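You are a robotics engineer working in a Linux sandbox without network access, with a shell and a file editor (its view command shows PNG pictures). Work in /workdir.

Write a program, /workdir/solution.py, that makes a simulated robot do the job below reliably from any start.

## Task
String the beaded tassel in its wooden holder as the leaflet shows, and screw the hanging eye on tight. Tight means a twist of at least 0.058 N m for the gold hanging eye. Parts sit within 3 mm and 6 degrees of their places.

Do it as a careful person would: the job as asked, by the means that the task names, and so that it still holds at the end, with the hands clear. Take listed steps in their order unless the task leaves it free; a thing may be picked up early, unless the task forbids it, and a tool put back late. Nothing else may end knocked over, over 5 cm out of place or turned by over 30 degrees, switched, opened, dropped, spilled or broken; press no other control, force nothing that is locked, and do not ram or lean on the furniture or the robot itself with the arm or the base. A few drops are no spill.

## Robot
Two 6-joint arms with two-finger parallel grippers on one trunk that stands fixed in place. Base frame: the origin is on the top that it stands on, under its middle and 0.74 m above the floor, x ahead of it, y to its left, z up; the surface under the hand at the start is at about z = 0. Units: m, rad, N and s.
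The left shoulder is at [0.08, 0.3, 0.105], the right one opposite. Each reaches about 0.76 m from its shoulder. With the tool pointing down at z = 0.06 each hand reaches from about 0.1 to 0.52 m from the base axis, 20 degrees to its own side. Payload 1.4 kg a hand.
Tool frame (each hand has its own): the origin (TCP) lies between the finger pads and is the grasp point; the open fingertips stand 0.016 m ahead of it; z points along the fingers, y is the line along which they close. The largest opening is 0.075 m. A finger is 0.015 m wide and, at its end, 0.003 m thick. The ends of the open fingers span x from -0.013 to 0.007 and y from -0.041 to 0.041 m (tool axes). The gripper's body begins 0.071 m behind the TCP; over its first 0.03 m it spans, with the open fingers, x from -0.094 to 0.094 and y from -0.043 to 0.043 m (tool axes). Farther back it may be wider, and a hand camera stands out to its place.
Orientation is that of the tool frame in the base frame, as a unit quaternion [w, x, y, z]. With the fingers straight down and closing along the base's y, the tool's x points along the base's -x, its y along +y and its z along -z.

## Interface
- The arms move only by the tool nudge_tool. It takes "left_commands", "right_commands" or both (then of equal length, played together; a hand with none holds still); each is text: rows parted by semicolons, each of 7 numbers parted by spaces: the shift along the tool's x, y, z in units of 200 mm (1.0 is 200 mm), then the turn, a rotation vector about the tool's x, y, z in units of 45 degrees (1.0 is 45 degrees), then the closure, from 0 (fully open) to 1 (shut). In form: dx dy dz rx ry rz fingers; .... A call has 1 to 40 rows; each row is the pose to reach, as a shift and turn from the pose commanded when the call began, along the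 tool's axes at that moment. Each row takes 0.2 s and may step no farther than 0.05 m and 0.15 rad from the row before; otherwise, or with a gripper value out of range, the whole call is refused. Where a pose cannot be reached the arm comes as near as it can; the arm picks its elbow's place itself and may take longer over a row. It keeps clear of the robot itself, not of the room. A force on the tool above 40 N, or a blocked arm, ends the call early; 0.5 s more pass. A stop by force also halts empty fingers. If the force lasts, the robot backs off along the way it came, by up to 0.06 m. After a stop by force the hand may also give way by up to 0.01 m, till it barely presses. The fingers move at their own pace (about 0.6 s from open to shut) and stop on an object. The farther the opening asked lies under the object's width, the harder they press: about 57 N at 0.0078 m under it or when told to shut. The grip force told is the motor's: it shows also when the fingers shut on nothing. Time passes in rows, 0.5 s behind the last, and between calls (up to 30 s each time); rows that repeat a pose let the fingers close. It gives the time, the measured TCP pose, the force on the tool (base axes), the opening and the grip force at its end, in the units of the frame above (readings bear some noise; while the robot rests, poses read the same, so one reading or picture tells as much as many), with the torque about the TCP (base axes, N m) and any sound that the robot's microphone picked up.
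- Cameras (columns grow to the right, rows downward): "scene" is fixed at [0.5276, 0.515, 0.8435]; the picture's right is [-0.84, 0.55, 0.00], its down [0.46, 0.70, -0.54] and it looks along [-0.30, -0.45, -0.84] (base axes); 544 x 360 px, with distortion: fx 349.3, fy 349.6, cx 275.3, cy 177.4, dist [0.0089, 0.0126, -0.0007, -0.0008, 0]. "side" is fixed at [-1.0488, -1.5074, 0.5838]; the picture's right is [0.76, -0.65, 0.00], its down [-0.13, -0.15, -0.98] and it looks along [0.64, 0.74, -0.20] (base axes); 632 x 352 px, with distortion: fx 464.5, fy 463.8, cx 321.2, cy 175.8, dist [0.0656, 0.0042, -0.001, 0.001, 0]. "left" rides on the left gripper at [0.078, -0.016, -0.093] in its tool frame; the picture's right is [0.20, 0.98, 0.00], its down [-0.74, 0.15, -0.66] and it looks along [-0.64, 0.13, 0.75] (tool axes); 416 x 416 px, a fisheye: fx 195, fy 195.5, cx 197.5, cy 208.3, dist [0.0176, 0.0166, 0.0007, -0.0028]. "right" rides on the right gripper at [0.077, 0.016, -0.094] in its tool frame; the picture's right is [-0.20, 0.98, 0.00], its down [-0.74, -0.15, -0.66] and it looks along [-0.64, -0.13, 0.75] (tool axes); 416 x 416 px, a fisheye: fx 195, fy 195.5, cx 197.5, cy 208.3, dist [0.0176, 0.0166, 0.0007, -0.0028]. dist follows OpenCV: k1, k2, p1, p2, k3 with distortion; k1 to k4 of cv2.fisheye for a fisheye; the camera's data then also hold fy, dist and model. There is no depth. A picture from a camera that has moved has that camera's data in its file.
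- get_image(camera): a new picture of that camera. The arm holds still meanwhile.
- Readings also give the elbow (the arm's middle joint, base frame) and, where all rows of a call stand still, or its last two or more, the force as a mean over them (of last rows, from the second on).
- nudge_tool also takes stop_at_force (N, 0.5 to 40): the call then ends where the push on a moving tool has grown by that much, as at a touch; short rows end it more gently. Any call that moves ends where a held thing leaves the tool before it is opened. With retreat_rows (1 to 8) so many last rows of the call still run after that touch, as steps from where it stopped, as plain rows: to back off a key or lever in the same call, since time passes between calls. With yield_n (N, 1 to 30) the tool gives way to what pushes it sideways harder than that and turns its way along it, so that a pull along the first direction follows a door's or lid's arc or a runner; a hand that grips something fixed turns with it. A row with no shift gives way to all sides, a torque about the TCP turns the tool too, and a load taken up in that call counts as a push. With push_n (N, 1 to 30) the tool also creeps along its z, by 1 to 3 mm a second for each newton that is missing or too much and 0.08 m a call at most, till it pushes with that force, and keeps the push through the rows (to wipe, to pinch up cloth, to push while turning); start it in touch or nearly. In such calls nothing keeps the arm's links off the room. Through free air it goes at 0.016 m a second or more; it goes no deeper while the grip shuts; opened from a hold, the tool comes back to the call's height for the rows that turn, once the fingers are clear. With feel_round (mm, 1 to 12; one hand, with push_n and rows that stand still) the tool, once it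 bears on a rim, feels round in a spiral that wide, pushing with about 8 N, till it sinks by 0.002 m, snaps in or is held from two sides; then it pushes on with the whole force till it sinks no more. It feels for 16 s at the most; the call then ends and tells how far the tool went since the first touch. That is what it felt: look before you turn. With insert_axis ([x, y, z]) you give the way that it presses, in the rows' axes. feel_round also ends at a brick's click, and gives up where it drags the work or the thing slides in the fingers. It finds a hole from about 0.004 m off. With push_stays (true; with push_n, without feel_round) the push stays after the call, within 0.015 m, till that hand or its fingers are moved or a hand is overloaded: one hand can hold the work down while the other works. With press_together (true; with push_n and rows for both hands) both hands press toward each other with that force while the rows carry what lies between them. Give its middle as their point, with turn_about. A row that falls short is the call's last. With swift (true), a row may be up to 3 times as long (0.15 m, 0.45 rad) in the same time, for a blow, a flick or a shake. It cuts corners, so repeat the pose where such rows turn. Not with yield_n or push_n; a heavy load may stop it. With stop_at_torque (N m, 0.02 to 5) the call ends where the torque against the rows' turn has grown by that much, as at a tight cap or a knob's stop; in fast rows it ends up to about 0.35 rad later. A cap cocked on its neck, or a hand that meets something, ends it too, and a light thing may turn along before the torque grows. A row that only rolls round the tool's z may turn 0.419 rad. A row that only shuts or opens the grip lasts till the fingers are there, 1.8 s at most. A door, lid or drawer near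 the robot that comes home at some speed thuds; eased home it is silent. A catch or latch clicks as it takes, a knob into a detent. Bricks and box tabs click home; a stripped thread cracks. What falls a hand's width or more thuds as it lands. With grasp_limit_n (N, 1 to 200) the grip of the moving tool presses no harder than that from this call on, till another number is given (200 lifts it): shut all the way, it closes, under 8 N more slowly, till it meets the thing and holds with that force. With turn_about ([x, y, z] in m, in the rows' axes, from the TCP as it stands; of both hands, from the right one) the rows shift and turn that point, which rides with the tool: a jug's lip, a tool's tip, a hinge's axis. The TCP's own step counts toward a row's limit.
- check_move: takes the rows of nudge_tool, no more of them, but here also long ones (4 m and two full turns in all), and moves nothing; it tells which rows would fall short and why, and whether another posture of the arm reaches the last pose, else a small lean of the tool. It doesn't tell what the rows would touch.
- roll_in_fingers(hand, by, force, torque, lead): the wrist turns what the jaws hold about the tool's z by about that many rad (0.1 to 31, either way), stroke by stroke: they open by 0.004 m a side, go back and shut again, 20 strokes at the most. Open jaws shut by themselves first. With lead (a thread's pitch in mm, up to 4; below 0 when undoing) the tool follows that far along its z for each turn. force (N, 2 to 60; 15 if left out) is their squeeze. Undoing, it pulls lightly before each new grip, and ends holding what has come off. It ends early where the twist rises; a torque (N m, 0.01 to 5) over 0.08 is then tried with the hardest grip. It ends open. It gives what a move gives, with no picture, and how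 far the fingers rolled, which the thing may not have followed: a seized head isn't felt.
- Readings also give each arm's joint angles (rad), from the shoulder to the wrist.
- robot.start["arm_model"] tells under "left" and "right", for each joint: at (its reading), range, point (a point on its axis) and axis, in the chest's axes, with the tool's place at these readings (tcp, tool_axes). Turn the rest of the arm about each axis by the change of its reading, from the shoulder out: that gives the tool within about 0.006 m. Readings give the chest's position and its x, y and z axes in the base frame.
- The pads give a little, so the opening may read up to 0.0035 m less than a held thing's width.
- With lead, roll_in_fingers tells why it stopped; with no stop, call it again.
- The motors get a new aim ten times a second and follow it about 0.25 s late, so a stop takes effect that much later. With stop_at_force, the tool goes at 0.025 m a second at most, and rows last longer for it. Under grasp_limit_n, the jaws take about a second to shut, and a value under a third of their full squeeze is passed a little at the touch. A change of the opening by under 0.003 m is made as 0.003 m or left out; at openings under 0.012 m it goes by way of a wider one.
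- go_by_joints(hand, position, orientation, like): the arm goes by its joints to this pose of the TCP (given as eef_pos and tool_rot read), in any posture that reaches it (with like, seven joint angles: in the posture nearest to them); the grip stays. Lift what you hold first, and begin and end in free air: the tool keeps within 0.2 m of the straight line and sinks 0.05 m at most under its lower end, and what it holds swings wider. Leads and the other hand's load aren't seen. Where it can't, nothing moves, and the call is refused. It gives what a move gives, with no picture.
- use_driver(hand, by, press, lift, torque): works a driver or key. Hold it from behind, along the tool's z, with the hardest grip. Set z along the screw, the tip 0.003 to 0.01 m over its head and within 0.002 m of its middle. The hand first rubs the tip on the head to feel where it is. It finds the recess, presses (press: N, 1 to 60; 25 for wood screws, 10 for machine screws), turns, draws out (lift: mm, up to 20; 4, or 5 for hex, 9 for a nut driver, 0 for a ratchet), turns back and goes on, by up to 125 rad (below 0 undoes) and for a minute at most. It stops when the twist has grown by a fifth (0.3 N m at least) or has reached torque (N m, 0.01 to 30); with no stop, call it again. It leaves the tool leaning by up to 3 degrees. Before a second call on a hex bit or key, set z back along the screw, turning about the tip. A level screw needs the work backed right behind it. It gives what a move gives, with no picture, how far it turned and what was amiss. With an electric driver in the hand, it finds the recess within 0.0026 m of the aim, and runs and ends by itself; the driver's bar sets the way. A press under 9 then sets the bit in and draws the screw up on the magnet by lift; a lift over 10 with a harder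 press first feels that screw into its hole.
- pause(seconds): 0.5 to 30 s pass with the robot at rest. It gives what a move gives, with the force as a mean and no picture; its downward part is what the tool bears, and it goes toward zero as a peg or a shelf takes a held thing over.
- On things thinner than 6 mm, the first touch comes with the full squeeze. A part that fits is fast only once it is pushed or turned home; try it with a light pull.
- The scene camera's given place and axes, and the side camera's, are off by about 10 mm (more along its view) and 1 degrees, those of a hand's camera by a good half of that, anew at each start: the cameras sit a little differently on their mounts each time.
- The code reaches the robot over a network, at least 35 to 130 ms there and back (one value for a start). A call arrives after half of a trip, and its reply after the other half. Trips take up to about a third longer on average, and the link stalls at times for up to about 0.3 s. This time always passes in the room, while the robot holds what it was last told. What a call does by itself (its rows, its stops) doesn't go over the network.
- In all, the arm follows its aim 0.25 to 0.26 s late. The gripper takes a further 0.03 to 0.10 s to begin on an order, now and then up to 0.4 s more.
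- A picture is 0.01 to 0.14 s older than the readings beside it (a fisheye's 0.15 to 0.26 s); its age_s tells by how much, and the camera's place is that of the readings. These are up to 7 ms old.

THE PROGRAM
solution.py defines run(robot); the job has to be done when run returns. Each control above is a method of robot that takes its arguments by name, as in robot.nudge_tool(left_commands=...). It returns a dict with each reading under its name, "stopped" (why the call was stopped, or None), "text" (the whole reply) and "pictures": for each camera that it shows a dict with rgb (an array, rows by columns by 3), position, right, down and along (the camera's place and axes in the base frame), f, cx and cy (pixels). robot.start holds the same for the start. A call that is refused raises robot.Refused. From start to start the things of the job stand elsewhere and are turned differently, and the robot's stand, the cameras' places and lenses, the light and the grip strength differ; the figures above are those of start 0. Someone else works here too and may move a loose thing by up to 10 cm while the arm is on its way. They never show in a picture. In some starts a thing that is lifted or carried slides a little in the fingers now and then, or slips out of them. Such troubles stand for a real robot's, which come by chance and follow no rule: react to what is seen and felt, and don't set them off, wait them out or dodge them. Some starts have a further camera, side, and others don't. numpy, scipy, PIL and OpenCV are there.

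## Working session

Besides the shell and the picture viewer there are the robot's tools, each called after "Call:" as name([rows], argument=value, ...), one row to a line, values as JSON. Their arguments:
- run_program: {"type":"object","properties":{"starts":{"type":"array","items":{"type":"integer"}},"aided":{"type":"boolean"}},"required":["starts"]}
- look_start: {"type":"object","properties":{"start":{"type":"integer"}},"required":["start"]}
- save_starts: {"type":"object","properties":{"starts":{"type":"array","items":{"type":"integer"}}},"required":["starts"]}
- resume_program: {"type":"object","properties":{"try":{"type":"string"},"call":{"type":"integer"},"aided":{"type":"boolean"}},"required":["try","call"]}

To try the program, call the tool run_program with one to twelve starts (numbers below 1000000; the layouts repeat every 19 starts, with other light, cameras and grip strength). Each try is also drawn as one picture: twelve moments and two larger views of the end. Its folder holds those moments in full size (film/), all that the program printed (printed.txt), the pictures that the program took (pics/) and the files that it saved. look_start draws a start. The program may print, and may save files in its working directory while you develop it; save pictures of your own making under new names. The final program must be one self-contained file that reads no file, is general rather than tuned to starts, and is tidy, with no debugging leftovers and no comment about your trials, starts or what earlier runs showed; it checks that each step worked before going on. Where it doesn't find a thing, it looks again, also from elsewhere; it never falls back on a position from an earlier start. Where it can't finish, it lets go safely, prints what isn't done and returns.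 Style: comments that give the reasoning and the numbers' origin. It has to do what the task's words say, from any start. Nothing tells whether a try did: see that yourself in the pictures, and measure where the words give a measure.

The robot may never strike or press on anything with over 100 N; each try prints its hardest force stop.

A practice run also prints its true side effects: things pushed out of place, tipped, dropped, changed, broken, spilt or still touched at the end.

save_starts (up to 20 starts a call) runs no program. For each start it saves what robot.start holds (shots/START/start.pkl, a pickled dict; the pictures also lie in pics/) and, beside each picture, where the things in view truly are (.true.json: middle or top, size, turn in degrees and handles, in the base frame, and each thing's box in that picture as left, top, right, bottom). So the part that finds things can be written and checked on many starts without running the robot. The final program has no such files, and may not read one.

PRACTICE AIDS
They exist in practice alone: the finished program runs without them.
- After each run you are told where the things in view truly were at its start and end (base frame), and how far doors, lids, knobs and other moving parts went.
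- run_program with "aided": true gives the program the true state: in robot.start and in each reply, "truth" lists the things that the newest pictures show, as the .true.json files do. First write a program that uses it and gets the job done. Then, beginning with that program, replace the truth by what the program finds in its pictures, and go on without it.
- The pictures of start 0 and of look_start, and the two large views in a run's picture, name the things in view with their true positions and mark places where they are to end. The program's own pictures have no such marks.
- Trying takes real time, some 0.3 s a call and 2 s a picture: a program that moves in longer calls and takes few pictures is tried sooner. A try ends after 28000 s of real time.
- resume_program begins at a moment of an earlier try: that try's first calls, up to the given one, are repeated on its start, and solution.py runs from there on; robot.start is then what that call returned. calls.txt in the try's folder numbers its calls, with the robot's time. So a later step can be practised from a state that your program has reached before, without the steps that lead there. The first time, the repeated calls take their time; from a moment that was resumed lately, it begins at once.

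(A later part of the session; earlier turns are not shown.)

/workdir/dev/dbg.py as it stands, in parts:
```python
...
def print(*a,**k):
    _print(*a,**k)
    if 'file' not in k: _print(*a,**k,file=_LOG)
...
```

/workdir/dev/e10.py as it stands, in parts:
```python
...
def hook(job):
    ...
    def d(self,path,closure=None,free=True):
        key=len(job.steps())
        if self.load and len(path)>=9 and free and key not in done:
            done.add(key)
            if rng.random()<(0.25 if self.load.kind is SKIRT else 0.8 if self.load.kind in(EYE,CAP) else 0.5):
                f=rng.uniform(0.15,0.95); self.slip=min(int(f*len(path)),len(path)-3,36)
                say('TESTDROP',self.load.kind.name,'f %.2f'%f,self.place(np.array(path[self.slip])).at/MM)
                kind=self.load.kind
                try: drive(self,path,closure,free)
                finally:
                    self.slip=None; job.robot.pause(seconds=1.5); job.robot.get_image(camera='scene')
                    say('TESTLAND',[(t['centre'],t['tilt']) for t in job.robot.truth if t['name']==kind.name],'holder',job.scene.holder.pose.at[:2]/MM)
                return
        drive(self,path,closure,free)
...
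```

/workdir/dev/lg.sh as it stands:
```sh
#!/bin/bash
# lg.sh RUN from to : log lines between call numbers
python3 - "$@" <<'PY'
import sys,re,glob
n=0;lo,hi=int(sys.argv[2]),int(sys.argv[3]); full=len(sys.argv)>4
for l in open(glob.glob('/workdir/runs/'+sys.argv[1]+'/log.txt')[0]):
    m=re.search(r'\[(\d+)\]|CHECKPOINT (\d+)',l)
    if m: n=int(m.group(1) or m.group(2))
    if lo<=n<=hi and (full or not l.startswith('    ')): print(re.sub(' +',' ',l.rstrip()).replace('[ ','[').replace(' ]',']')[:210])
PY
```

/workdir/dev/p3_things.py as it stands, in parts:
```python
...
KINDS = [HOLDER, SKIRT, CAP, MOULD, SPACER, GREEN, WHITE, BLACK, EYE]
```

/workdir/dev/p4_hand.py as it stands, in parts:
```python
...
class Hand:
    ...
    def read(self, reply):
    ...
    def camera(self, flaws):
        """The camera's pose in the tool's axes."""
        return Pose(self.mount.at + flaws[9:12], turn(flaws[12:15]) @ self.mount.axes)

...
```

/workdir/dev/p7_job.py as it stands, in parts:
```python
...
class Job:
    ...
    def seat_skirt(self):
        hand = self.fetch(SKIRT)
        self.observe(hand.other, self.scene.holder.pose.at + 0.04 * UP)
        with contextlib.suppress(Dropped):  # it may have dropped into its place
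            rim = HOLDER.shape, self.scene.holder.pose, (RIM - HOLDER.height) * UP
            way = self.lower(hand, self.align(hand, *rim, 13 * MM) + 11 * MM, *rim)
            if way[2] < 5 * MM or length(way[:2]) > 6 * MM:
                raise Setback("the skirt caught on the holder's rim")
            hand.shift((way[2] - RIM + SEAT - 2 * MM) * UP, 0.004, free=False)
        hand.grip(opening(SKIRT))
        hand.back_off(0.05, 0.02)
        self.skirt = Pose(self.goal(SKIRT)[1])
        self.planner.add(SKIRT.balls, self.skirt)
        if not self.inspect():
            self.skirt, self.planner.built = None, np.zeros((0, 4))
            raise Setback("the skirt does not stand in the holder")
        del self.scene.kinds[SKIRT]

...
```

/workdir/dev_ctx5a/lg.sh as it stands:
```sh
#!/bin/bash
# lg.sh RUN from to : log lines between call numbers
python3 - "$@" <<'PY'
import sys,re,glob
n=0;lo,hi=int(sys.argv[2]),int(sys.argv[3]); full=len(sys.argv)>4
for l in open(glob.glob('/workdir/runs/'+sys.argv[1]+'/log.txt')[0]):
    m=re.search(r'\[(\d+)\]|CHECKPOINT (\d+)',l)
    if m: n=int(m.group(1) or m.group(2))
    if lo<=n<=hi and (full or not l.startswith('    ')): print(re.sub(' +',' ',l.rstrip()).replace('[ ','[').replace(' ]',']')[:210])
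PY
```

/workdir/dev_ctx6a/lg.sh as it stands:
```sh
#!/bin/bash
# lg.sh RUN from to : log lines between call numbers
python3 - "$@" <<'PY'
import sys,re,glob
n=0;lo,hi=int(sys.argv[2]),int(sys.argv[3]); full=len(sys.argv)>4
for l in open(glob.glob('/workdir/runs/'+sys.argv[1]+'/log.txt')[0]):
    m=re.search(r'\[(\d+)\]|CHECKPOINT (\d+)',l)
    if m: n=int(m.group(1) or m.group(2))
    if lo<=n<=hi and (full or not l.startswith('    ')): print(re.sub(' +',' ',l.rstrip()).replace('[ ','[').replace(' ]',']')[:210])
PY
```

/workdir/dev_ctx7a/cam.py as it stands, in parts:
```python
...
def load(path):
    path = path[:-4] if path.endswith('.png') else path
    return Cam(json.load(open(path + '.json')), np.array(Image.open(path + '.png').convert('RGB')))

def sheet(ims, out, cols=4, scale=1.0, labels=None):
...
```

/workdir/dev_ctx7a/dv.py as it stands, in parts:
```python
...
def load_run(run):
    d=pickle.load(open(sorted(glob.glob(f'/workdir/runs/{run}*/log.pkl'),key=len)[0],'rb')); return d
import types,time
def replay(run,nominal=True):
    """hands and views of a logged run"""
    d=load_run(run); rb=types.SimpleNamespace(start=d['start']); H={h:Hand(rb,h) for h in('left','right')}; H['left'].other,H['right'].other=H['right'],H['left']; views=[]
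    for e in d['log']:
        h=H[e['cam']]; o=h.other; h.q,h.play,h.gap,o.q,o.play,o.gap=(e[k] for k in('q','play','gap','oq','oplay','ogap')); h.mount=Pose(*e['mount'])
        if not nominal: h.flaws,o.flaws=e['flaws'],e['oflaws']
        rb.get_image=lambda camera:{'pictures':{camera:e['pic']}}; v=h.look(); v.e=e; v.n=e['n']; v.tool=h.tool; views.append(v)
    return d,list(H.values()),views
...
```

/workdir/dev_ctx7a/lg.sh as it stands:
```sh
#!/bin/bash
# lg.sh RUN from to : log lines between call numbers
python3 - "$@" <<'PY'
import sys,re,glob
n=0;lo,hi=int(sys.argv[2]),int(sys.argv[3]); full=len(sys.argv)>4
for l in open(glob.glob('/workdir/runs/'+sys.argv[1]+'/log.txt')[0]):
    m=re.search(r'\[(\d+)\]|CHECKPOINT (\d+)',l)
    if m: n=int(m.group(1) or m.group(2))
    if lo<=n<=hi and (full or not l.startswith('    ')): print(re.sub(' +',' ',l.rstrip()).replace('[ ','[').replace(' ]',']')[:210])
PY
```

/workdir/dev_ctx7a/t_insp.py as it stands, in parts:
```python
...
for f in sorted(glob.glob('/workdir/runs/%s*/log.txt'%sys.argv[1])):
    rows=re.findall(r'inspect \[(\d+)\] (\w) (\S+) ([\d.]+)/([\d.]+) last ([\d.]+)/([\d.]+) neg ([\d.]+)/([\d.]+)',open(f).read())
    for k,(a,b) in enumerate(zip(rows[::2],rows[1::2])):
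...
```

```bash
cd /workdir/dev
for s in 0 1 2 3 4 5 6 7 8 9; do grep -h "TESTDROP\|TESTLAND" ../runs/045_start$s/log.txt | paste - - | sed "s/TESTDROP/$s/; s/TESTLAND//; s/  */ /g" | cut -c1-190; done; ./lg.sh 045_start5 70 150 | head -40
```

```text
0 gold bell cap f 0.28 [ 264.55 -129.22 143.92]	 [([0.243, -0.168, 0.008], 0)] holder [317.82 54.21]
0 green bead f 0.71 [299.58 26.72 232.47]	 [([0.282, -0.318, 0.013], 83)] holder [317.67 54.07]
0 white bead f 0.59 [278.33 146.73 220.11]	 [([0.267, 0.219, 0.054], 0)] holder [318.18 54.23]
0 black bead f 0.59 [333.52 61.86 245.85]	 [([0.545, -0.088, 0.009], 91)] holder [318.69 54.21]
0 gold hanging eye f 0.75 [278.85 103.86 255.72]	 [([0.139, 0.051, 0.016], 0)] holder [318.95 54.31]
1 gold bell cap f 0.93 [318.72 161.31 240.67]	 [([0.449, 0.213, 0.008], 0)] holder [315.42 150.19]
1 red cord mould f 0.60 [297.88 54.72 244.6 ]	 [([0.28, -0.032, 0.017], 49)] holder [314.16 149.76]
1 white bead f 0.90 [321.19 139.62 235.87]	 [([0.401, 0.098, 0.009], 0)] holder [313.3 148.47]
1 gold hanging eye f 0.91 [333.63 136.08 248.26]	 [([0.492, 0.069, 0.009], 90)] holder [313.02 147.93]
2 gold bell cap f 0.41 [315.1 41.15 206.45]	 [([0.357, 0.019, 0.053], 0)] holder [255.03 -0.89]
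2 green bead f 0.71 [265.08 32.88 229.38]	 [([0.196, 0.201, 0.011], 0)] holder [254.48 -1.06]
2 gold spacer ring f 0.28 [170.69 11.88 127.74]	 [([0.167, -0.007, 0.005], 0), ([0.335, 0.122, 0.005], 0)] holder [254.34 -1.55]
2 black bead f 0.32 [378.8 123. 167.25]	 [([0.419, 0.229, 0.008], 0)] holder [255.4 -1.56]
3 gold spacer ring f 0.22 [ 399.31 -252.27 129.41]	 [([0.402, -0.273, 0.005], 0)] holder [318.74 -52.42]
3 black bead f 0.94 [308.91 -28.62 234.52]	 [([0.385, 0.234, 0.008], 0)] holder [317.24 -52.4 ]
3 gold hanging eye f 0.83 [250.91 -12.37 121.48]	 [([0.434, -0.055, 0.009], 90)] holder [317.45 -52.48]
4 gold bell cap f 0.87 [333.02 5.01 241.78]	 [([0.426, 0.015, 0.008], 180)] holder [328.81 -2.83]
5 gold bell cap f 0.75 [333.8 19.74 246.68]	 [([0.478, 0.06, 0.008], 180)] holder [314.58 47.18]
6 gold bell cap f 0.35 [197.28 50.04 155.99]	 [([0.087, 0.068, 0.054], 1)] holder [317.72 154.41]
7 red cord mould f 0.72 [261.91 -82.94 218.78]	 [([0.282, -0.199, 0.012], 0)] holder [259.86 0.27]
7 gold spacer ring f 0.85 [240.07 -0.74 239.22]	 [([0.08, -0.005, 0.005], 0), ([0.154, -0.018, 0.052], 0)] holder [259.74 1.27]
7 green bead f 0.86 [261.98 6.83 245.06]	 [([0.276, 0.205, 0.011], 0)] holder [259.7 1.31]
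7 gold spacer ring f 0.86 [237.77 1.7 240.3 ]	 [([0.268, 0.0, 0.131], 0), ([0.203, -0.097, 0.005], 0)] holder [259.65 1.65]
7 white bead f 0.91 [275.9 -3.39 234.08]	 [([0.486, 0.076, 0.011], 86)] holder [259.78 1.77]
7 black bead f 0.19 [468.08 198.8 99.75]	 [([0.478, 0.233, 0.008], 0)] holder [259.45 1.67]
7 gold hanging eye f 0.37 [ 308.81 -151.74 88.17]	 [([0.307, -0.092, 0.009], 89)] holder [259.16 1.17]
8 gold bell cap f 0.23 [240.83 262.25 103.61]	 [([0.252, 0.27, 0.008], 0)] holder [304.27 150.77]
8 gold spacer ring f 0.68 [311.4 215.2 225.89]	 [([0.237, 0.036, 0.005], 0), ([0.332, 0.216, 0.005], 0)] holder [304.03 150.68]
8 black bead f 0.61 [354.96 105.6 233.93]	 [([0.441, 0.03, 0.009], 91)] holder [302.91 149.5 ]
9 gold bell cap f 0.38 [ 353.92 -109.57 179.08]	 [([0.385, -0.122, 0.008], 0)] holder [271.72 -97.44]
9 red cord mould f 0.43 [211.13 -46.99 182.53]	 [([0.242, 0.0, 0.012], 0)] holder [271.49 -98.04]
9 green bead f 0.77 [313.09 -92.36 234.98]	 [([0.421, -0.013, 0.013], 96)] holder [272.14 -98.25]
9 white bead f 0.82 [ 295.08 -103.69 234.31]	 [([0.341, -0.239, 0.052], 1)] holder [271.63 -98.13]
9 black bead f 0.79 [264.94 -76.89 232. ]	 [([0.197, 0.364, 0.008], 180)] holder [271.68 -98.23]
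9 gold hanging eye f 0.25 [ 413.29 -120.27 142.65]	 [([0.378, -0.164, 0.016], 0)] holder [271.54 -98.23]
 load [81] 0.89/0.77 [0.04 0.19 -0.3] gap 0.0 TRUE [0.371, -0.137, 0.051] tilt 0 yaw -161.0 expected [367.41 -139.88 50.93]
TESTDROP gold bell cap f 0.75 [333.8 19.74 246.68]
 [84] heard: thud
TESTLAND [([0.478, 0.06, 0.008], 180)] holder [314.58 47.18]
 load [87] 0.24/0.91 [-6.15 -0.32 -5.25] gap -3.9 TRUE [0.478, 0.06, 0.008] tilt 180 yaw 70.0 expected [313.65 48.45 227.37]
 watcher 60 55 0.09 across 1.00
 way [2.5 -0.29 -13.24] slid [0. -0. 0.] TRUE [0.478, 0.06, 0.008] tilt 180 yaw 70.0
 inspect [97] l gold_bell_cap 0.69/1.00 last 0.54/1.00 bare 0.00 [-0.38 2.4 -15.8] [0.5 0.] TRUE [0.478, 0.06, 0.008] tilt 180 yaw 70.0
 inspect [98] r gold_bell_cap 0.67/1.00 last 0.11/1.00 bare 0.67 [-1.29 -0.7 -4.53] [-0.32 0.36] TRUE [0.478, 0.06, 0.008] tilt 180 yaw 70.0
CHECKPOINT 98 t=150
red cord mould left cost 0.19 heading -90 lean 25 [88.77 -156.67 12.]
 seen-map [-0.33 0.08 -0.] miss [0.16 0.18 1.15] [0.3 0.8 4.8] gap 34.7
 load [113] 0.90/0.73 [0.12 1.85 0.88] gap 0.0 TRUE [0.093, -0.154, 0.012] tilt 0 yaw -34.0 expected [88.37 -159.04 58.05]
 load [117] 0.54/0.73 [-0.94 0.7 0.84] gap 0.0 TRUE [0.093, -0.154, 0.012] tilt 0 yaw -34.0 expected [316.6 45.16 230.2]
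 watcher 60 55 0.09 across 1.00
 way [-2.42 3.33 -19.68] slid [-0.65 0.31 0.15] TRUE [0.093, -0.154, 0.012] tilt 0 yaw -34.0
 way [-1.69 -0.08 -8.36] slid [0.75 0.18 -0.56] TRUE [0.093, -0.154, 0.012] tilt 0 yaw -34.0
 way [0.13 0.31 -9.89] slid [1.7 0.02 2.14] TRUE [0.093, -0.154, 0.012] tilt 0 yaw -34.0
 way [0.51 1.61 -9.05] slid [-5.74 0.07 -1.55] TRUE [0.093, -0.154, 0.012] tilt 0 yaw -34.0
 inserted [2.5 -2.2 2.2] [0.51 1.61 -9.05]
Setback: the red cord mould missed the rod
 at [137]
 load [150] 0.61/0.72 [-0.85 0.76 0.72] gap 0.0 TRUE [0.093, -0.154, 0.012] tilt 0 yaw -34.0 expected [315.59 47.54 231.21]
 watcher 60 55 0.09 across 1.00
```

```bash
cd /workdir/dev; show(){ awk -v a="$2" -v n="$3" '$0~a && !f{f=1} f&&n-->0' ../runs/$1/log.txt | grep -v "^    " | sed 's/  */ /g; s/\[ /[/g' | cut -c1-175; }; echo == 0; show 045_start0 "TESTDROP white" 90 | grep -v "^ way\|watcher"; echo == 1; show 045_start1 "TESTDROP red cord" 70 | grep -v "^ way\|watcher"
```

```text
== 0
TESTDROP white bead f 0.59 [278.33 146.73 220.11]
 [436] heard: thud
TESTLAND [([0.267, 0.219, 0.054], 0)] holder [318.18 54.23]
Setback: the white bead slipped out of the left hand
 at [438]
white bead left cost 0.37 heading 20 lean -10 [333.35 384.45 9. ] ? 
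 examined lying 37 [327.16 379.49 11.6 ] 0.9517297045191508 TRUE [0.267, 0.219, 0.054] tilt 0 yaw -179.0
white bead left cost 0.21 heading 37 lean -10 [327.16 379.49 11.6 ] lying 
 seen-map [-0.18 -0.13 0. ] miss [-1.58 -0.5 1.56] [0.8 -0.2 0.5] gap 22.9
 load [555] 0.84/0.66 [0.12 1.07 -2.26] gap 0.0 TRUE [0.327, 0.376, 0.052] tilt 180 yaw -132.0 expected [328.43 378.65 54.84]
 load [559] 0.64/0.67 [1.55 -0.52 0.39] gap 0.0 TRUE [0.316, 0.05, 0.226] tilt 91 yaw 60.0 expected [317.79 54.26 225.37]
 inserted [-0.6 0.1 2. ] [0.47 0.06 -2.19]
Setback: the white bead missed the rod
 at [571]
 load [584] 0.59/0.67 [2.13 -0.58 0.44] gap 0.0 TRUE [0.315, 0.048, 0.227] tilt 90 yaw 56.0 expected [316.46 52.98 227.05]
 inserted [-0.5 1. 2.8] [0.41 0.1 -1.92]
Setback: the white bead missed the rod
 at [596]
 relay [0.28 0.22 0.01] -20.0 0.39128932827327034
white bead left cost 0.06 heading -20 lean -15 [280. 220. 11.6] lying ? 
 examined upright [282.1 218.72 9. ] 0.9143758813517566 TRUE [0.281, 0.214, 0.009] tilt 180 yaw 157.0
white bead right cost 0.27 heading 70 lean 30 [282.1 218.72 9. ] 
 seen-map [0.54 0.03 0. ] miss [0.48 1.46 0.36] [1.3 2.8 0.6] gap 22.9
 load [636] 0.71/0.62 [3.59 4.86 -3.01] gap 0.0 TRUE [0.28, 0.213, 0.049] tilt 179 yaw 157.0 expected [283.03 217.63 48.26]
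 load [640] 0.89/0.60 [0.86 0.84 -0.41] gap 0.0 TRUE [0.316, 0.052, 0.224] tilt 179 yaw 137.0 expected [317.78 54.97 224.68]
 inserted [1.7 3.5 2.3] [-0.57 0.21 14.94]
 inspect [660] l white_bead 0.96/1.00 last 0.82/1.00 bare 0.05 [-1.01 0.46 -0.94] [1.09 -0.27] TRUE [0.318, 0.051, 0.174] tilt 180 yaw 136.0
 inspect [661] r white_bead 0.74/1.00 last 0.70/1.00 bare 0.11 [-0.7 -1.04 0.82] [0.64 -0.1 ] TRUE [0.318, 0.051, 0.174] tilt 180 yaw 136.0
CHECKPOINT 661 t=778
black bead left cost 0.16 heading -20 lean 25 [390.77 204.19 7.5 ] 
 seen-map [1.16 -0.19 0. ] miss [-0.08 0.14 -0.5 ] [1.9 -0.6 1.3] gap 18.7
 load [678] 0.78/0.57 [2.07 -0.39 -1.48] gap 0.0 TRUE [0.387, 0.202, 0.052] tilt 0 yaw 170.0 expected [390.5 204.96 51.65]
TESTDROP black bead f 0.59 [333.52 61.86 245.85]
 [681] heard: thud, thud, thud
TESTLAND [([0.545, -0.088, 0.009], 91)] holder [318.69 54.21]
Setback: the black bead slipped out of the left hand
 at [683]
black bead right cost 4.05 heading 40 lean 40 [546.82 -85.19 9.7 ] lying ? 
 examined lying -15 [546.13 -83.69 9.7 ] 0.8234764504628911 TRUE [0.545, -0.088, 0.009] tilt 91 yaw -97.0
black bead right cost 21.08 heading 40 lean 40 [546.13 -83.69 9.7 ] lying askew
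 seen-map [-0.73 -0.13 0. ] miss [0.11 -0.47 0.79] [2.1 0.5 0.6] gap 19.4
 load [722] 1.00/0.53 [1.67 1.25 -0.12] gap 0.0 TRUE [0.544, -0.087, 0.049] tilt 90 yaw -99.0 expected [544.94 -83.15 50.01]
 relay [0.2 -0.1 0.01] -180.0 1.1337183420107315
black bead right cost 0.23 heading 90 lean -15 [200. -100. 9.7] lying ? 
 examined lying -175 [200.49 -99.01 9.7 ] 0.7044391837616865 TRUE [0.2, -0.102, 0.009] tilt 87 yaw -90.0
black bead right cost 0.40 heading 5 lean -10 [200.49 -99.01 9.7 ] lying 
 seen-map [0.27 0.14 0. ] miss [0.44 0.57 0.06] [2.1 0.9 2.7] gap 18.0
 load [753] 0.96/0.49 [0.32 -0.05 -1.29] gap -0.1 TRUE [0.201, -0.104, 0.054] tilt 87 yaw -91.0 expected [201.84 -99.97 54.68]
 load [757] 0.92/0.50 [0.61 0.86 0.23] gap -0.1 TRUE [0.316, 0.05, 0.223] tilt 175 yaw 28.0 expected [317.75 55.22 223.25]
== 1
TESTDROP red cord mould f 0.60 [297.88 54.72 244.6 ]
 [166] heard: thud
TESTLAND [([0.28, -0.032, 0.017], 49)] holder [314.16 149.76]
 load [169] 0.22/0.68 [-0.4 0.69 -2.18] gap -13.0 TRUE [0.28, -0.032, 0.017] tilt 49 yaw 87.0 expected [315.96 150.26 230.8 ]
 inspect [179] l red_cord_mould 0.64/1.00 last 0.07/1.00 bare 0.67 [-0.62 -0.71 3.89] [1.19 -1.28] TRUE [0.28, -0.032, 0.017] tilt 49 yaw 87.0
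 inspect [180] r red_cord_mould 0.70/1.00 last 0.13/1.00 bare 0.80 [-3.14 -1.26 -5.93] [0.37 1.23] TRUE [0.28, -0.032, 0.017] tilt 49 yaw 87.0
Setback: the red cord mould is not on the rod
 at [180]
red cord mould right cost 0.47 heading -20 lean -15 [277.58 -29.56 18.25] lying ? 
 examined upright [276.27 -35.27 12. ] 0.914351162762739 TRUE [0.28, -0.032, 0.017] tilt 49 yaw 87.0
red cord mould left cost 0.43 heading -20 lean 25 [276.27 -35.27 12. ] 
 seen-map [3.26 0.17 -0. ] miss [0.14 -0.2 2.79] [1.6 -2.6 0.1] gap 35.49999999999999
 load [215] 0.53/0.74 [-5.57 1.9 3.47] gap -0.2 TRUE [0.279, -0.031, 0.06] tilt 51 yaw 84.0 expected [279.54 -33.46 55.38]
 load [219] 0.57/0.76 [-6.12 2.75 4.26] gap -0.2 TRUE [0.32, 0.151, 0.236] tilt 51 yaw 75.0 expected [316.95 148.8 231.35]
 inserted [1.5 -1.1 5.2] [2.06 -1.95 -1.6 ]
Setback: the red cord mould missed the rod
 at [232]
 load [245] 0.53/0.78 [-5.68 2.72 4.01] gap -0.2 TRUE [0.319, 0.151, 0.234] tilt 51 yaw 75.0 expected [315.68 148.21 229.39]
 inserted [0.2 0.9 1.9] [3.82 2.77 4.82]
Setback: the red cord mould missed the rod
 at [277]
 relay [0.4 0.3 0.01] 0.0 0.3186888886553223
red cord mould left cost 0.41 heading -70 lean -15 [400. 300. 12.] ? 
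 examined upright [406.22 308.23 12. ] 0.948014493720994 TRUE [0.409, 0.311, 0.012] tilt 0 yaw 97.0
red cord mould left cost 0.13 heading 0 lean 25 [406.22 308.23 12. ] 
 seen-map [0.39 0.28 -0. ] miss [-1.11 -0.38 0.32] [2.9 -0.1 1.1] gap 35.49999999999999
 load [313] 0.61/0.73 [1.33 0.59 -1.07] gap 0.0 TRUE [0.409, 0.312, 0.056] tilt 0 yaw 97.0 expected [406.62 308.83 55.59]
 load [317] 0.66/0.74 [2.91 -1.33 -1.96] gap 0.0 TRUE [0.323, 0.151, 0.233] tilt 0 yaw 68.0 expected [316.28 150.26 231.44]
```

```bash
cd /workdir/dev; show(){ awk -v a="$2" -v n="$3" '$0~a && !f{f=1} f&&n-->0' ../runs/$1/log.txt | grep -v "^    " | sed 's/  */ /g; s/\[ /[/g' | cut -c1-175; }; echo == 6; show 045_start6 "TESTDROP gold bell" 26 | grep -v "^ way\|watcher"; echo == 2; show 045_start2 "^gold hanging" 70 | grep -v "watcher"; grep -n "missed the rod" -B14 ../runs/045_start2/log.txt | grep -v -- "-    " | sed 's/  */ /g' | cut -c1-170
```

```text
== 6
TESTDROP gold bell cap f 0.35 [197.28 50.04 155.99]
 [87] heard: thud
TESTLAND [([0.087, 0.068, 0.054], 1)] holder [317.72 154.41]
Setback: the gold bell cap slipped out of the left hand
 at [89]
gold bell cap left cost 0.23 heading -70 lean -15 [146.19 72.4 8. ] ? 
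 examined lying 127 [142.07 79.29 19.4 ] 0.8182482631542318 TRUE [0.087, 0.068, 0.054] tilt 1 yaw 175.0
gold bell cap right cost 0.42 heading 127 lean 0 [142.07 79.29 19.4 ] lying 
 examined lying -65 [147.04 70.97 19.4 ] 0.9945149607185335 TRUE [0.087, 0.068, 0.054] tilt 1 yaw 175.0
gold bell cap left cost 0.04 heading -65 lean -10 [147.04 70.97 19.4 ] lying 
 examined lying 134 [142.22 78.5 19.4 ] 0.8791366698971206 TRUE [0.087, 0.068, 0.054] tilt 1 yaw 175.0
gold bell cap right cost 0.45 heading 134 lean 0 [142.22 78.5 19.4 ] lying 
 examined lying -56 [147.55 71.38 19.4 ] 0.9916732521282121 TRUE [0.087, 0.068, 0.054] tilt 1 yaw 175.0
gold bell cap left cost 0.08 heading -56 lean -10 [147.55 71.38 19.4 ] lying 
 examined lying 142 [142.76 78.97 19.4 ] 0.927283222903059 TRUE [0.087, 0.068, 0.054] tilt 1 yaw 175.0
gold bell cap right cost 0.43 heading 142 lean -5 [142.76 78.97 19.4 ] lying 
 examined lying -51 [147.16 72.27 19.4 ] 0.975202282979216 TRUE [0.087, 0.068, 0.054] tilt 1 yaw 175.0
gold bell cap left cost 0.11 heading -51 lean -10 [147.16 72.27 19.4 ] lying 
 examined lying 148 [142.47 78.42 19.4 ] 0.8494084221053622 TRUE [0.087, 0.068, 0.054] tilt 1 yaw 175.0
gold bell cap right cost 0.47 heading 148 lean -5 [142.47 78.42 19.4 ] lying 
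 examined lying -42 [147.55 72.25 19.4 ] 0.9685755135859622 TRUE [0.087, 0.068, 0.054] tilt 1 yaw 175.0
Setback: the gold bell cap could not be taken
 at [184]
gold bell cap left cost 0.16 heading -42 lean -10 [146.82 72.59 19.4 ] lying 
 examined lying 153 [142.21 77.27 19.4 ] 0.8546687291153952 TRUE [0.087, 0.068, 0.054] tilt 1 yaw 175.0
gold bell cap right cost 0.43 heading 153 lean -10 [142.21 77.27 19.4 ] lying 
== 2
gold hanging eye left cost 0.36 heading -84 lean 0 [152.8 -67.47 9.3 ] lying 
 seen-map [-0.75 1.26 0. ] miss [-0.38 1.09 1.1 ] [0.2 -2.4 0.2] gap 18.2
 load [595] 0.93/0.46 [0.25 -0.84 0.29] gap 0.0 TRUE [0.165, -0.075, 0.009] tilt 90 yaw 6.0 expected [153.13 -65.29 51.06]
 load [599] 0.96/0.43 [-0.68 1.41 0.29] gap 0.0 TRUE [0.165, -0.075, 0.009] tilt 90 yaw 6.0 expected [253.51 -1.34 225.15]
 way [1.55 -1.06 -32.99] slid [-0.88 0.04 -0.31] TRUE [0.165, -0.075, 0.009] tilt 90 yaw 6.0
 way [0.17 0.26 -13.33] slid [-0.85 0.13 -0.57] TRUE [0.165, -0.075, 0.009] tilt 90 yaw 6.0
 way [-0.32 0.8 -13.18] slid [-0.9 0.16 -0.57] TRUE [0.165, -0.075, 0.009] tilt 90 yaw 6.0
 inserted [-0.4 1.2 4. ] [-0.32 0.8 -13.18]
 way [-0.11 0.56 -13.5 ] slid [-1.02 0.11 -0.41] TRUE [0.165, -0.075, 0.009] tilt 90 yaw 6.0
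 pull [0.34 2.03 8.69] way [-0.32 0.8 -13.18] then [-0.11 0.56 -13.5 ]
eye set eye [0.165, -0.075, 0.009] 90 sk 0.107 -84.0 rel 90 
 inspect [623] l black_bead 0.30/0.72 last 0.45/1.00 bare 0.25 [0.02 1.39 9.6 ] [-0.78 0.81] TRUE [0.419, 0.229, 0.008] tilt 0 yaw 168.0
 inspect [624] r black_bead 0.61/1.00 last 0.22/1.00 bare 1.00 [-0.6 -1.57 -15.85] [1.26 1.24] TRUE [0.419, 0.229, 0.008] tilt 0 yaw 168.0
Setback: the eye is not on the rod
 at [624]
gold hanging eye left cost 12.24 heading 214 lean 30 [316.43 42.68 9.3 ] lying 
 not seen 0.6865856016432021
gold hanging eye left cost 20.50 heading -20 lean 10 [334.15 28.44 9.3 ] lying ? askew
 not seen 0.41373847397310026
gold hanging eye left cost 11.90 heading 38 lean 10 [334.94 38.65 9.3 ] lying ? 
 not seen 0.43938108104616386
gold hanging eye right cost 0.89 heading 91 lean 15 [332.09 34. 9.3 ] lying ? 
 not seen 0.39812161842566457
gold hanging eye right cost 1.33 heading 50 lean 15 [363.61 -78.13 9.3 ] lying ? 
 not seen 0.49022855872823756
gold hanging eye left cost 0.83 heading 79 lean 0 [350.04 172.91 9.3 ] lying ? 
 not seen 0.420105203013167
gold hanging eye right cost 1.13 heading 134 lean 15 [334.55 34.5 9.3 ] lying ? 
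 not seen 0.6538053773570582
gold hanging eye left cost 12.08 heading -145 lean 25 [333.14 32.93 9.3 ] lying ? 
 not seen 0.24557621880238098
Setback: the gold hanging eye could not be taken
 at [1535]
gold hanging eye right cost 1.53 heading 129 lean 5 [334.16 35.52 9.3 ] lying ? 
 not seen 0.5120843797285344
gold hanging eye left cost 20.33 heading -30 lean 5 [335.54 37.3 9.3 ] lying ? askew
 not seen 0.608892219789289
gold hanging eye left cost 1.41 heading -97 lean -5 [329.28 42.12 9.3 ] lying ? 
 not seen 0.5144641906310438
gold hanging eye left cost 1.86 heading -98 lean 10 [329.3 42.73 9.3 ] lying ? 
 not seen 0.40329758164176
gold hanging eye right cost 10.68 heading 43 lean 25 [364.53 -78.76 9.3 ] lying ? 
 not seen 0.4325252706783681
gold hanging eye left cost 0.56 heading -14 lean 10 [350.2 168.96 9.3 ] lying ? 
 not seen 0.4264490766062674
gold hanging eye left cost 10.68 heading 59 lean 0 [334.06 38.32 9.3 ] lying ? 
 not seen 0.36685764208134475
gold hanging eye right cost 2.37 heading 130 lean -25 [334.92 35.64 9.3 ] lying ? 
 not seen 0.5336211452396202
Setback: the gold hanging eye could not be taken
 at [2510]
gold hanging eye left cost 10.30 heading 308 lean 0 [334.2 35.96 9.3 ] lying ? 
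 not seen 0.3935745778595635
gold hanging eye right cost 10.85 heading 50 lean 30 [365.11 -81.84 9.3 ] lying ? 
 not seen 0.4170873540062797
gold hanging eye left cost 1.52 heading -95 lean 20 [332.75 36.72 9.3 ] lying ? 
 not seen 0.5898174594954189
gold hanging eye right cost 1.40 heading 86 lean 5 [333.96 35.01 9.3 ] lying ? 
 not seen 0.5686828916394053
gold hanging eye left cost 10.71 heading -13 lean 25 [350.01 168.52 9.3 ] lying ? 
 not seen 0.45436384981831995
61- way [ 0.46 -0.82 -9.66] slid [0.13 0.14 0.12] TRUE [0.355, -0.077, 0.012] tilt 0 yaw -47.0
64- way [ -0.61 -0.72 -11.65] slid [0.04 0.05 0.31] TRUE [0.355, -0.077, 0.012] tilt 0 yaw -47.0
67- way [ 0.81 1.25 -7.27] slid [ 0.24 -0.12 -0.21] TRUE [0.355, -0.077, 0.012] tilt 0 yaw -47.0
70- way [-0.34 0.03 -6.92] slid [0.11 0.06 0.01] TRUE [0.355, -0.077, 0.012] tilt 0 yaw -47.0
73- way [0.3 0.2 4.66] slid [-0.14 0.06 0.53] TRUE [0.355, -0.077, 0.012] tilt 0 yaw -47.0
74- inserted [2. 2.5 2.5] [0.3 0.2 4.66]
75:Setback: the red cord mould missed the rod
```

```bash
cd /workdir/dev; show(){ awk -v a="$2" -v n="$3" '$0~a && !f{f=1} f&&n-->0' ../runs/$1/log.txt | sed 's/  */ /g; s/\[ /[/g; s/TRUE.*//' | cut -c1-175; }; show 045_start2 "TESTDROP black" 48 | grep -v "watcher"; cat > t_x.py <<'E'
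from dv import *
fs=sorted(glob.glob('/workdir/runs/045_start2/pics/*.png'),key=lambda f:int(os.path.basename(f).split('_')[0]))
print(len(fs),[os.path.basename(f) for f in fs if 560<int(os.path.basename(f).split('_')[0])<720])
E
PYTHONPATH=.:$PYTHONPATH python3 t_x.py; du -sh ../runs/045_start2; df -h /workdir | tail -1
```

```text
TESTDROP black bead f 0.32 [378.8 123. 167.25]
 [489] heard: thud
TESTLAND [([0.419, 0.229, 0.008], 0)] holder [255.4 -1.56]
Setback: the black bead slipped out of the left hand
 at [491]
black bead left cost 3.69 heading -10 lean 35 [417.84 162.61 9.7 ] lying ? 
 examined lying -114 [417.84 161.9 9.7 ] 0.751363195355752 
black bead left cost 20.99 heading -10 lean 35 [417.84 161.9 9.7 ] lying askew
 seen-map [-0.01 -0.06 0. ] miss [-0.26 0.64 2.02] [2.1 -0.8 -0.3] gap 14.9
 load [526] 1.00/0.43 [2.88 -0.51 -1.61] gap 0.0 
 relay [0.28 -0.14 0.01] 20.0 0.720332641357379
black bead right cost 0.08 heading 40 lean -15 [280. -140. 9.7] lying ? 
 examined lying -147 [282.09 -142.69 9.7 ] 0.6792660341451802 
black bead right cost 0.13 heading 33 lean -10 [282.09 -142.69 9.7 ] lying 
 seen-map [0.66 -0.75 0. ] miss [0.34 -0.59 0.24] [2.7 0.6 0. ] gap 17.8
 load [556] 1.00/0.51 [2.92 1.19 -3.79] gap 0.0 
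 load [560] 1.00/0.51 [2.6 3.43 1.23] gap 0.0 
 [565] r load 1.00/0.51 [-3.42 -0.45 13.02] fixed 0.84/0.69 [255.03 -0.43 188.52] d [-1.49 -1.63 -33.32]
 fingers 0.89/1.00 [-0.32 0.36 -0.95] [566] l load 0.82/0.38 [-1.12 -0.28 8.45] fixed 0.64/1.00 [252.29 2.19 191.58] d [-1.2 4.99 -27.84]
 way [1.55 2.26 -30.94] slid [1.03 0.12 -0.17] 
 [570] r load 0.91/0.51 [-3.38 -0.47 13.06] fixed 0.85/0.80 [256.75 1.4 188.88] d [-1.64 -2.21 -8.98]
 fingers 0.82/1.00 [0.41 -0.28 -0.96] [571] l load 0.82/0.39 [-1.92 0.35 8.42] fixed 0.62/1.00 [253.03 1.84 190.85] d [-2.55 2.34 -5.44]
 way [-0.02 -0.14 -7.41] slid [0.77 0.04 0.21] 
 [573] r load 0.87/0.51 [-3.59 -0.64 13.46] fixed 0.68/0.88 [256.59 1.26 188.96] d [-1.71 -2.52 9.36]
 fingers 0.79/1.00 [0.07 0.57 -0.75] [574] l load 0.58/0.43 [-2.8 0.44 8.61] fixed 0.66/0.83 [253.65 1.69 190.02] d [-1.32 1.16 11.06]
 way [0.02 -0.25 10.56] slid [0.38 -0.12 0.66] 
 inserted [0. -0.7 1.8] [0.02 -0.25 10.56]
 inspect [578] l black_bead 0.65/1.00 last 1.00/1.00 bare 0.17 [-0.33 1.16 -17.1 ] [0.37 -0.12] 
 inspect [579] r black_bead 0.70/1.00 last 0.70/1.00 bare 0.06 [4.35 3.23 -16.77] [0.59 1.82] 
CHECKPOINT 579 t=712
gold hanging eye left cost 0.36 heading -84 lean 0 [152.8 -67.47 9.3 ] lying 
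 seen-map [-0.75 1.26 0. ] miss [-0.38 1.09 1.1 ] [0.2 -2.4 0.2] gap 18.2
 load [595] 0.93/0.46 [0.25 -0.84 0.29] gap 0.0 
 load [599] 0.96/0.43 [-0.68 1.41 0.29] gap 0.0 
 [604] l load 0.93/0.47 [-1.54 -0.19 6.63] fixed 0.70/0.55 [256.53 -2.4 187.06] d [2.66 -2.71 -32.14]
 fingers 0.88/1.00 [-0.67 0.27 0.49] [605] r load 0.96/0.55 [-2.2 0.58 6.93] fixed 0.71/1.00 [255.15 -0.77 187.68] d [1.16 -1.37 -32.69]
 way [1.55 -1.06 -32.99] slid [-0.88 0.04 -0.31] 
 [611] l load 0.73/0.44 [-2.45 0.15 7.43] fixed 0.79/0.63 [257.15 -3.26 186.93] d [1.01 -1.16 -13.01]
 fingers 0.80/1.00 [-0.09 0.2 1.18] [612] r load 0.91/0.56 [-2.04 -0.06 6.93] fixed 0.74/1.00 [255.17 -1.63 188.62] d [-0.45 0.1 -12.1 ]
 way [0.17 0.26 -13.33] slid [-0.85 0.13 -0.57] 
 [614] l load 0.85/0.47 [-3.54 0.24 9.43] fixed 0.79/0.58 [256.59 -5.57 186.44] d [-0.86 1.43 -14.25]
 fingers 0.88/1.00 [0.55 0.7 1.54] [615] r load 1.00/0.51 [-2.02 0.85 7.03] fixed 0.70/1.00 [257.25 -2.85 187.58] d [0.06 1.27 -12.99]
 way [-0.32 0.8 -13.18] slid [-0.9 0.16 -0.57] 
 inserted [-0.4 1.2 4. ] [-0.32 0.8 -13.18]
 [617] l load 0.93/0.46 [-2.4 -0.01 7.62] fixed 0.83/0.61 [257.36 -4.2 194.85] d [0.62 -0.63 -12.99]
 fingers 0.81/1.00 [-0.71 0.86 0.14] [618] r load 0.91/0.56 [-2.38 -0.39 7.23] fixed 0.75/1.00 [255.9 -1.37 194.72] d [0.51 1.3 -13.22]
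1089 ['564_left.png', '571_left.png', '579_left.png', '589_right.png', '595_right.png', '602_right.png', '606_right.png', '611_right.png', '612_left.png', '617_right.png', '618_left.png', '620_right.png', '621_left.png', '625_left.png', '626_right.png', '635_left.png', '642_left.png', '647_left.png', '652_left.png', '653_right.png', '659_left.png', '660_right.png', '662_left.png', '663_right.png', '665_left.png', '666_right.png', '669_scene.png', '671_left.png', '672_right.png', '676_left.png', '680_right.png', '688_left.png', '693_left.png', '698_left.png', '704_left.png', '712_right.png', '717_right.png']
816M	../runs/045_start2
/dev/vda        252G  9.1G   73G  12% /
```

```bash
cd /workdir/dev; grep "inspect\|Setback\|TEST\|inserted\|CHECK" ../runs/045_start2/log.txt | head -44 | sed 's/  */ /g; s/\[ /[/g; s/TRUE.*//' | cut -c1-150;  cat > t_x.py <<'E'
from dv import *
fs=['/workdir/runs/045_start2/pics/'+f for f in('612_left.png','611_right.png','625_left.png','626_right.png')]
ims=[np.array(Image.open(f).convert('RGB').resize((624,624))) for f in fs]
sheet(ims[:4],'/workdir/v/a.png',2)
E
PYTHONPATH=.:$PYTHONPATH python3 t_x.py
```

```text
CHECKPOINT 0 t=0
CHECKPOINT 30 t=77
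 inserted [2.9 2.3 1. ] [0.37 0.22 10.5 ]
 inspect [90] l red_tassel_skirt 0.91/0.63 last 0.94/0.62 bare 0.00 [0.5 0.59 0. ] [0. -0.18] 
 inspect [91] r red_tassel_skirt 0.88/1.00 last 0.88/1.00 bare 0.00 [2.56 -2.26 -2.18] [0.49 -0.09] 
CHECKPOINT 91 t=135
TESTDROP gold bell cap f 0.41 [315.1 41.15 206.45]
TESTLAND [([0.357, 0.019, 0.053], 0)] holder [255.03 -0.89]
 inspect [123] l gold_bell_cap 0.68/1.00 last 0.22/1.00 bare 0.61 [-2.06 1.52 -3.63] [-0.09 -0.3 ] 
 inspect [124] r gold_bell_cap 0.71/1.00 last 0.60/1.00 bare 0.08 [1.12 -2.06 -11.25] [1.3 2.21] 
CHECKPOINT 124 t=174
 inserted [2. 2.5 2.5] [0.3 0.2 4.66]
Setback: the red cord mould missed the rod
 inserted [1.9 1.9 1.7] [0.41 -0.53 7.89]
 inspect [207] l red_cord_mould 0.73/1.00 last 0.41/1.00 bare 0.55 [1.12 -2. -0.94] [-0.94 1.26] 
 inspect [208] r red_cord_mould 0.81/1.00 last 0.96/1.00 bare 0.00 [0.12 -4.56 -12.9 ] [1.6 1.19] 
CHECKPOINT 208 t=259
 inserted [1.7 -2.7 1.6] [0.51 -0.05 8.39]
 inspect [245] l gold_spacer_ring 0.73/1.00 last 0.54/1.00 bare 0.00 [-4.16 2.45 -14.11] [0.46 -0.71] 
 inspect [246] r gold_spacer_ring 0.59/1.00 last 0.26/1.00 bare 0.64 [3.28 3.25 -14.37] [-0.9 -0.73] 
CHECKPOINT 246 t=301
TESTDROP green bead f 0.71 [265.08 32.88 229.38]
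TESTLAND [([0.196, 0.201, 0.011], 0)] holder [254.48 -1.06]
 inspect [278] l green_bead 0.64/1.00 last 0.26/1.00 bare 1.00 [0.77 -3.11 -0.8 ] [-0.97 1.55] 
 inspect [279] r green_bead 0.55/1.00 last 0.10/1.00 bare 0.94 [-0.51 -3.1 -7.94] [1.21 1.52] 
Setback: the green bead is not on the rod
 inserted [1.8 -2.1 0.9] [-0.2 0.62 8.79]
 inspect [336] l green_bead 0.79/1.00 last 0.89/1.00 bare 0.11 [-1.76 1.09 -17.27] [0.68 -0.41] 
 inspect [337] r green_bead 0.77/1.00 last 0.92/1.00 bare 0.10 [3.63 1.29 -21.6 ] [-0.78 0.13] 
CHECKPOINT 337 t=408
TESTDROP gold spacer ring f 0.28 [170.69 11.88 127.74]
TESTLAND [([0.167, -0.007, 0.005], 0), ([0.335, 0.122, 0.005], 0)] holder [254.34 -1.55]
Setback: the gold spacer ring slipped out of the right hand
 inserted [1.9 1.9 2.7] [0.16 -0.22 10.91]
 inspect [413] l gold_spacer_ring 0.62/1.00 last 0.90/1.00 bare 0.13 [-1.08 2.06 -17.24] [1.46 0.21] 
 inspect [414] r gold_spacer_ring 0.78/1.00 last 0.97/1.00 bare 0.00 [0.57 -2.22 -15.81] [0.4 0.45] 
CHECKPOINT 414 t=514
 inserted [1.2 1.5 1.7] [-0.95 0.45 11.1 ]
 inspect [469] l white_bead 0.60/1.00 last 0.74/1.00 bare 0.10 [-1.2 1.13 -17.45] [1.79 -1.39] 
 inspect [470] r white_bead 0.76/1.00 last 0.75/1.00 bare 0.17 [-0.07 -3.67 -15.65] [-0.53 -0.48] 
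CHECKPOINT 470 t=573
TESTDROP black bead f 0.32 [378.8 123. 167.25]
TESTLAND [([0.419, 0.229, 0.008], 0)] holder [255.4 -1.56]
Setback: the black bead slipped out of the left hand
```

View /workdir/v/a.png

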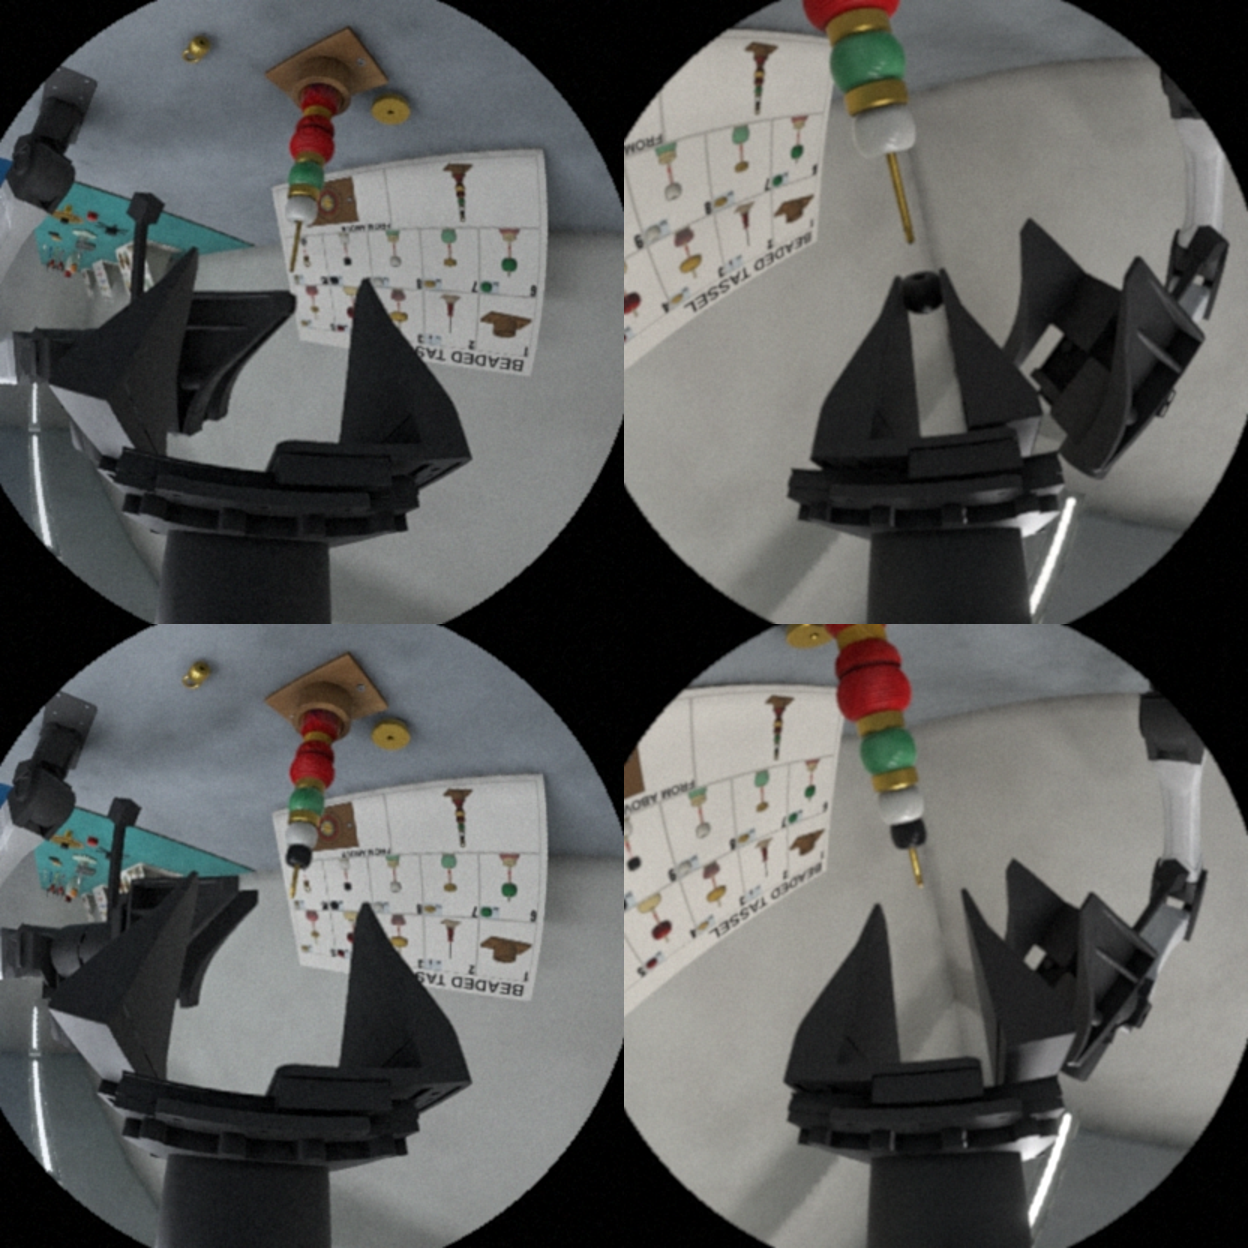

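```bash
cd /workdir/dev; rm -rf ../runs/045_start2/pics ../runs/0[0-2]*/pics; cat > t_mk.py <<'E'
# collects the inspection views of logged runs
from dv import *
import re
out=[]
for run in sorted(glob.glob('/workdir/runs/04[12]_*'))+sorted(glob.glob('/workdir/runs/045_start[01345789]')):
    if not os.path.exists(run+'/log.pkl'): continue
    name=run.split('/')[-1]; L=open(run+'/log.txt').read().split('\n')
    st=sorted(glob.glob(run+'/state_*.pkl'),key=lambda f:int(f.split('_')[-1][:-4]))[2]
    class U(pickle.Unpickler):
        def persistent_load(s,p): return {'kind':lambda:next(k for k in KINDS if k.name==p[1]),'robot':lambda:None,'class':lambda:globals()[p[1]],'none':lambda:None}[p[0]]()
    skirt=U(open(st,'rb')).load().skirt
    want={}; step=-2
    for i,l in enumerate(L):
        if l.startswith('CHECKPOINT'): step+=1
        m=re.match(r'   inspect \[(\d+)\]',l)
        if m: want[int(m.group(1))]=(min(step,9),not any('is not on' in x or 'does not stand' in x for x in L[i:i+3]))
    if name in('045_start4','045_start5'): want={n:(s,s==0) for n,(s,ok) in want.items() if s<2}
    d=pickle.load(open(run+'/log.pkl','rb')); d['log']=[e for e in d['log'] if e['n'] in want]
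    import dv; dv.load_run=lambda r:d
    _,H,V=dv.replay(name,False)
    for v in V:
        out.append(dict(run=name,n=v.n,step=want[v.n][0],ok=want[v.n][1],pic=v.e['pic'],cam=(v.camera.at,v.camera.axes),block=[(p.at,p.axes,g) for (p,_),g in zip(v.blockers,(v.e['gap'],v.e['ogap']))],skirt=skirt.at))
pickle.dump(out,open('/workdir/dev/insp.pkl','wb')); print(len(out),collections.Counter((o['step'],o['ok']) for o in out))
E
PYTHONPATH=.:$PYTHONPATH python3 t_mk.py; ls -la insp.pkl
```

```text
560 Counter({(0, True): 62, (1, True): 58, (2, True): 58, (3, True): 58, (4, True): 58, (5, True): 54, (6, True): 54, (7, True): 52, (8, True): 32, (-1, True): 24, (9, True): 20, (4, False): 6, (6, False): 6, (2, False): 4, (7, False): 4, (1, False): 4, (8, False): 2, (3, False): 2, (5, False): 2})
-rw-r--r-- 1 agent agent 291311192 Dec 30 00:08 insp.pkl
```

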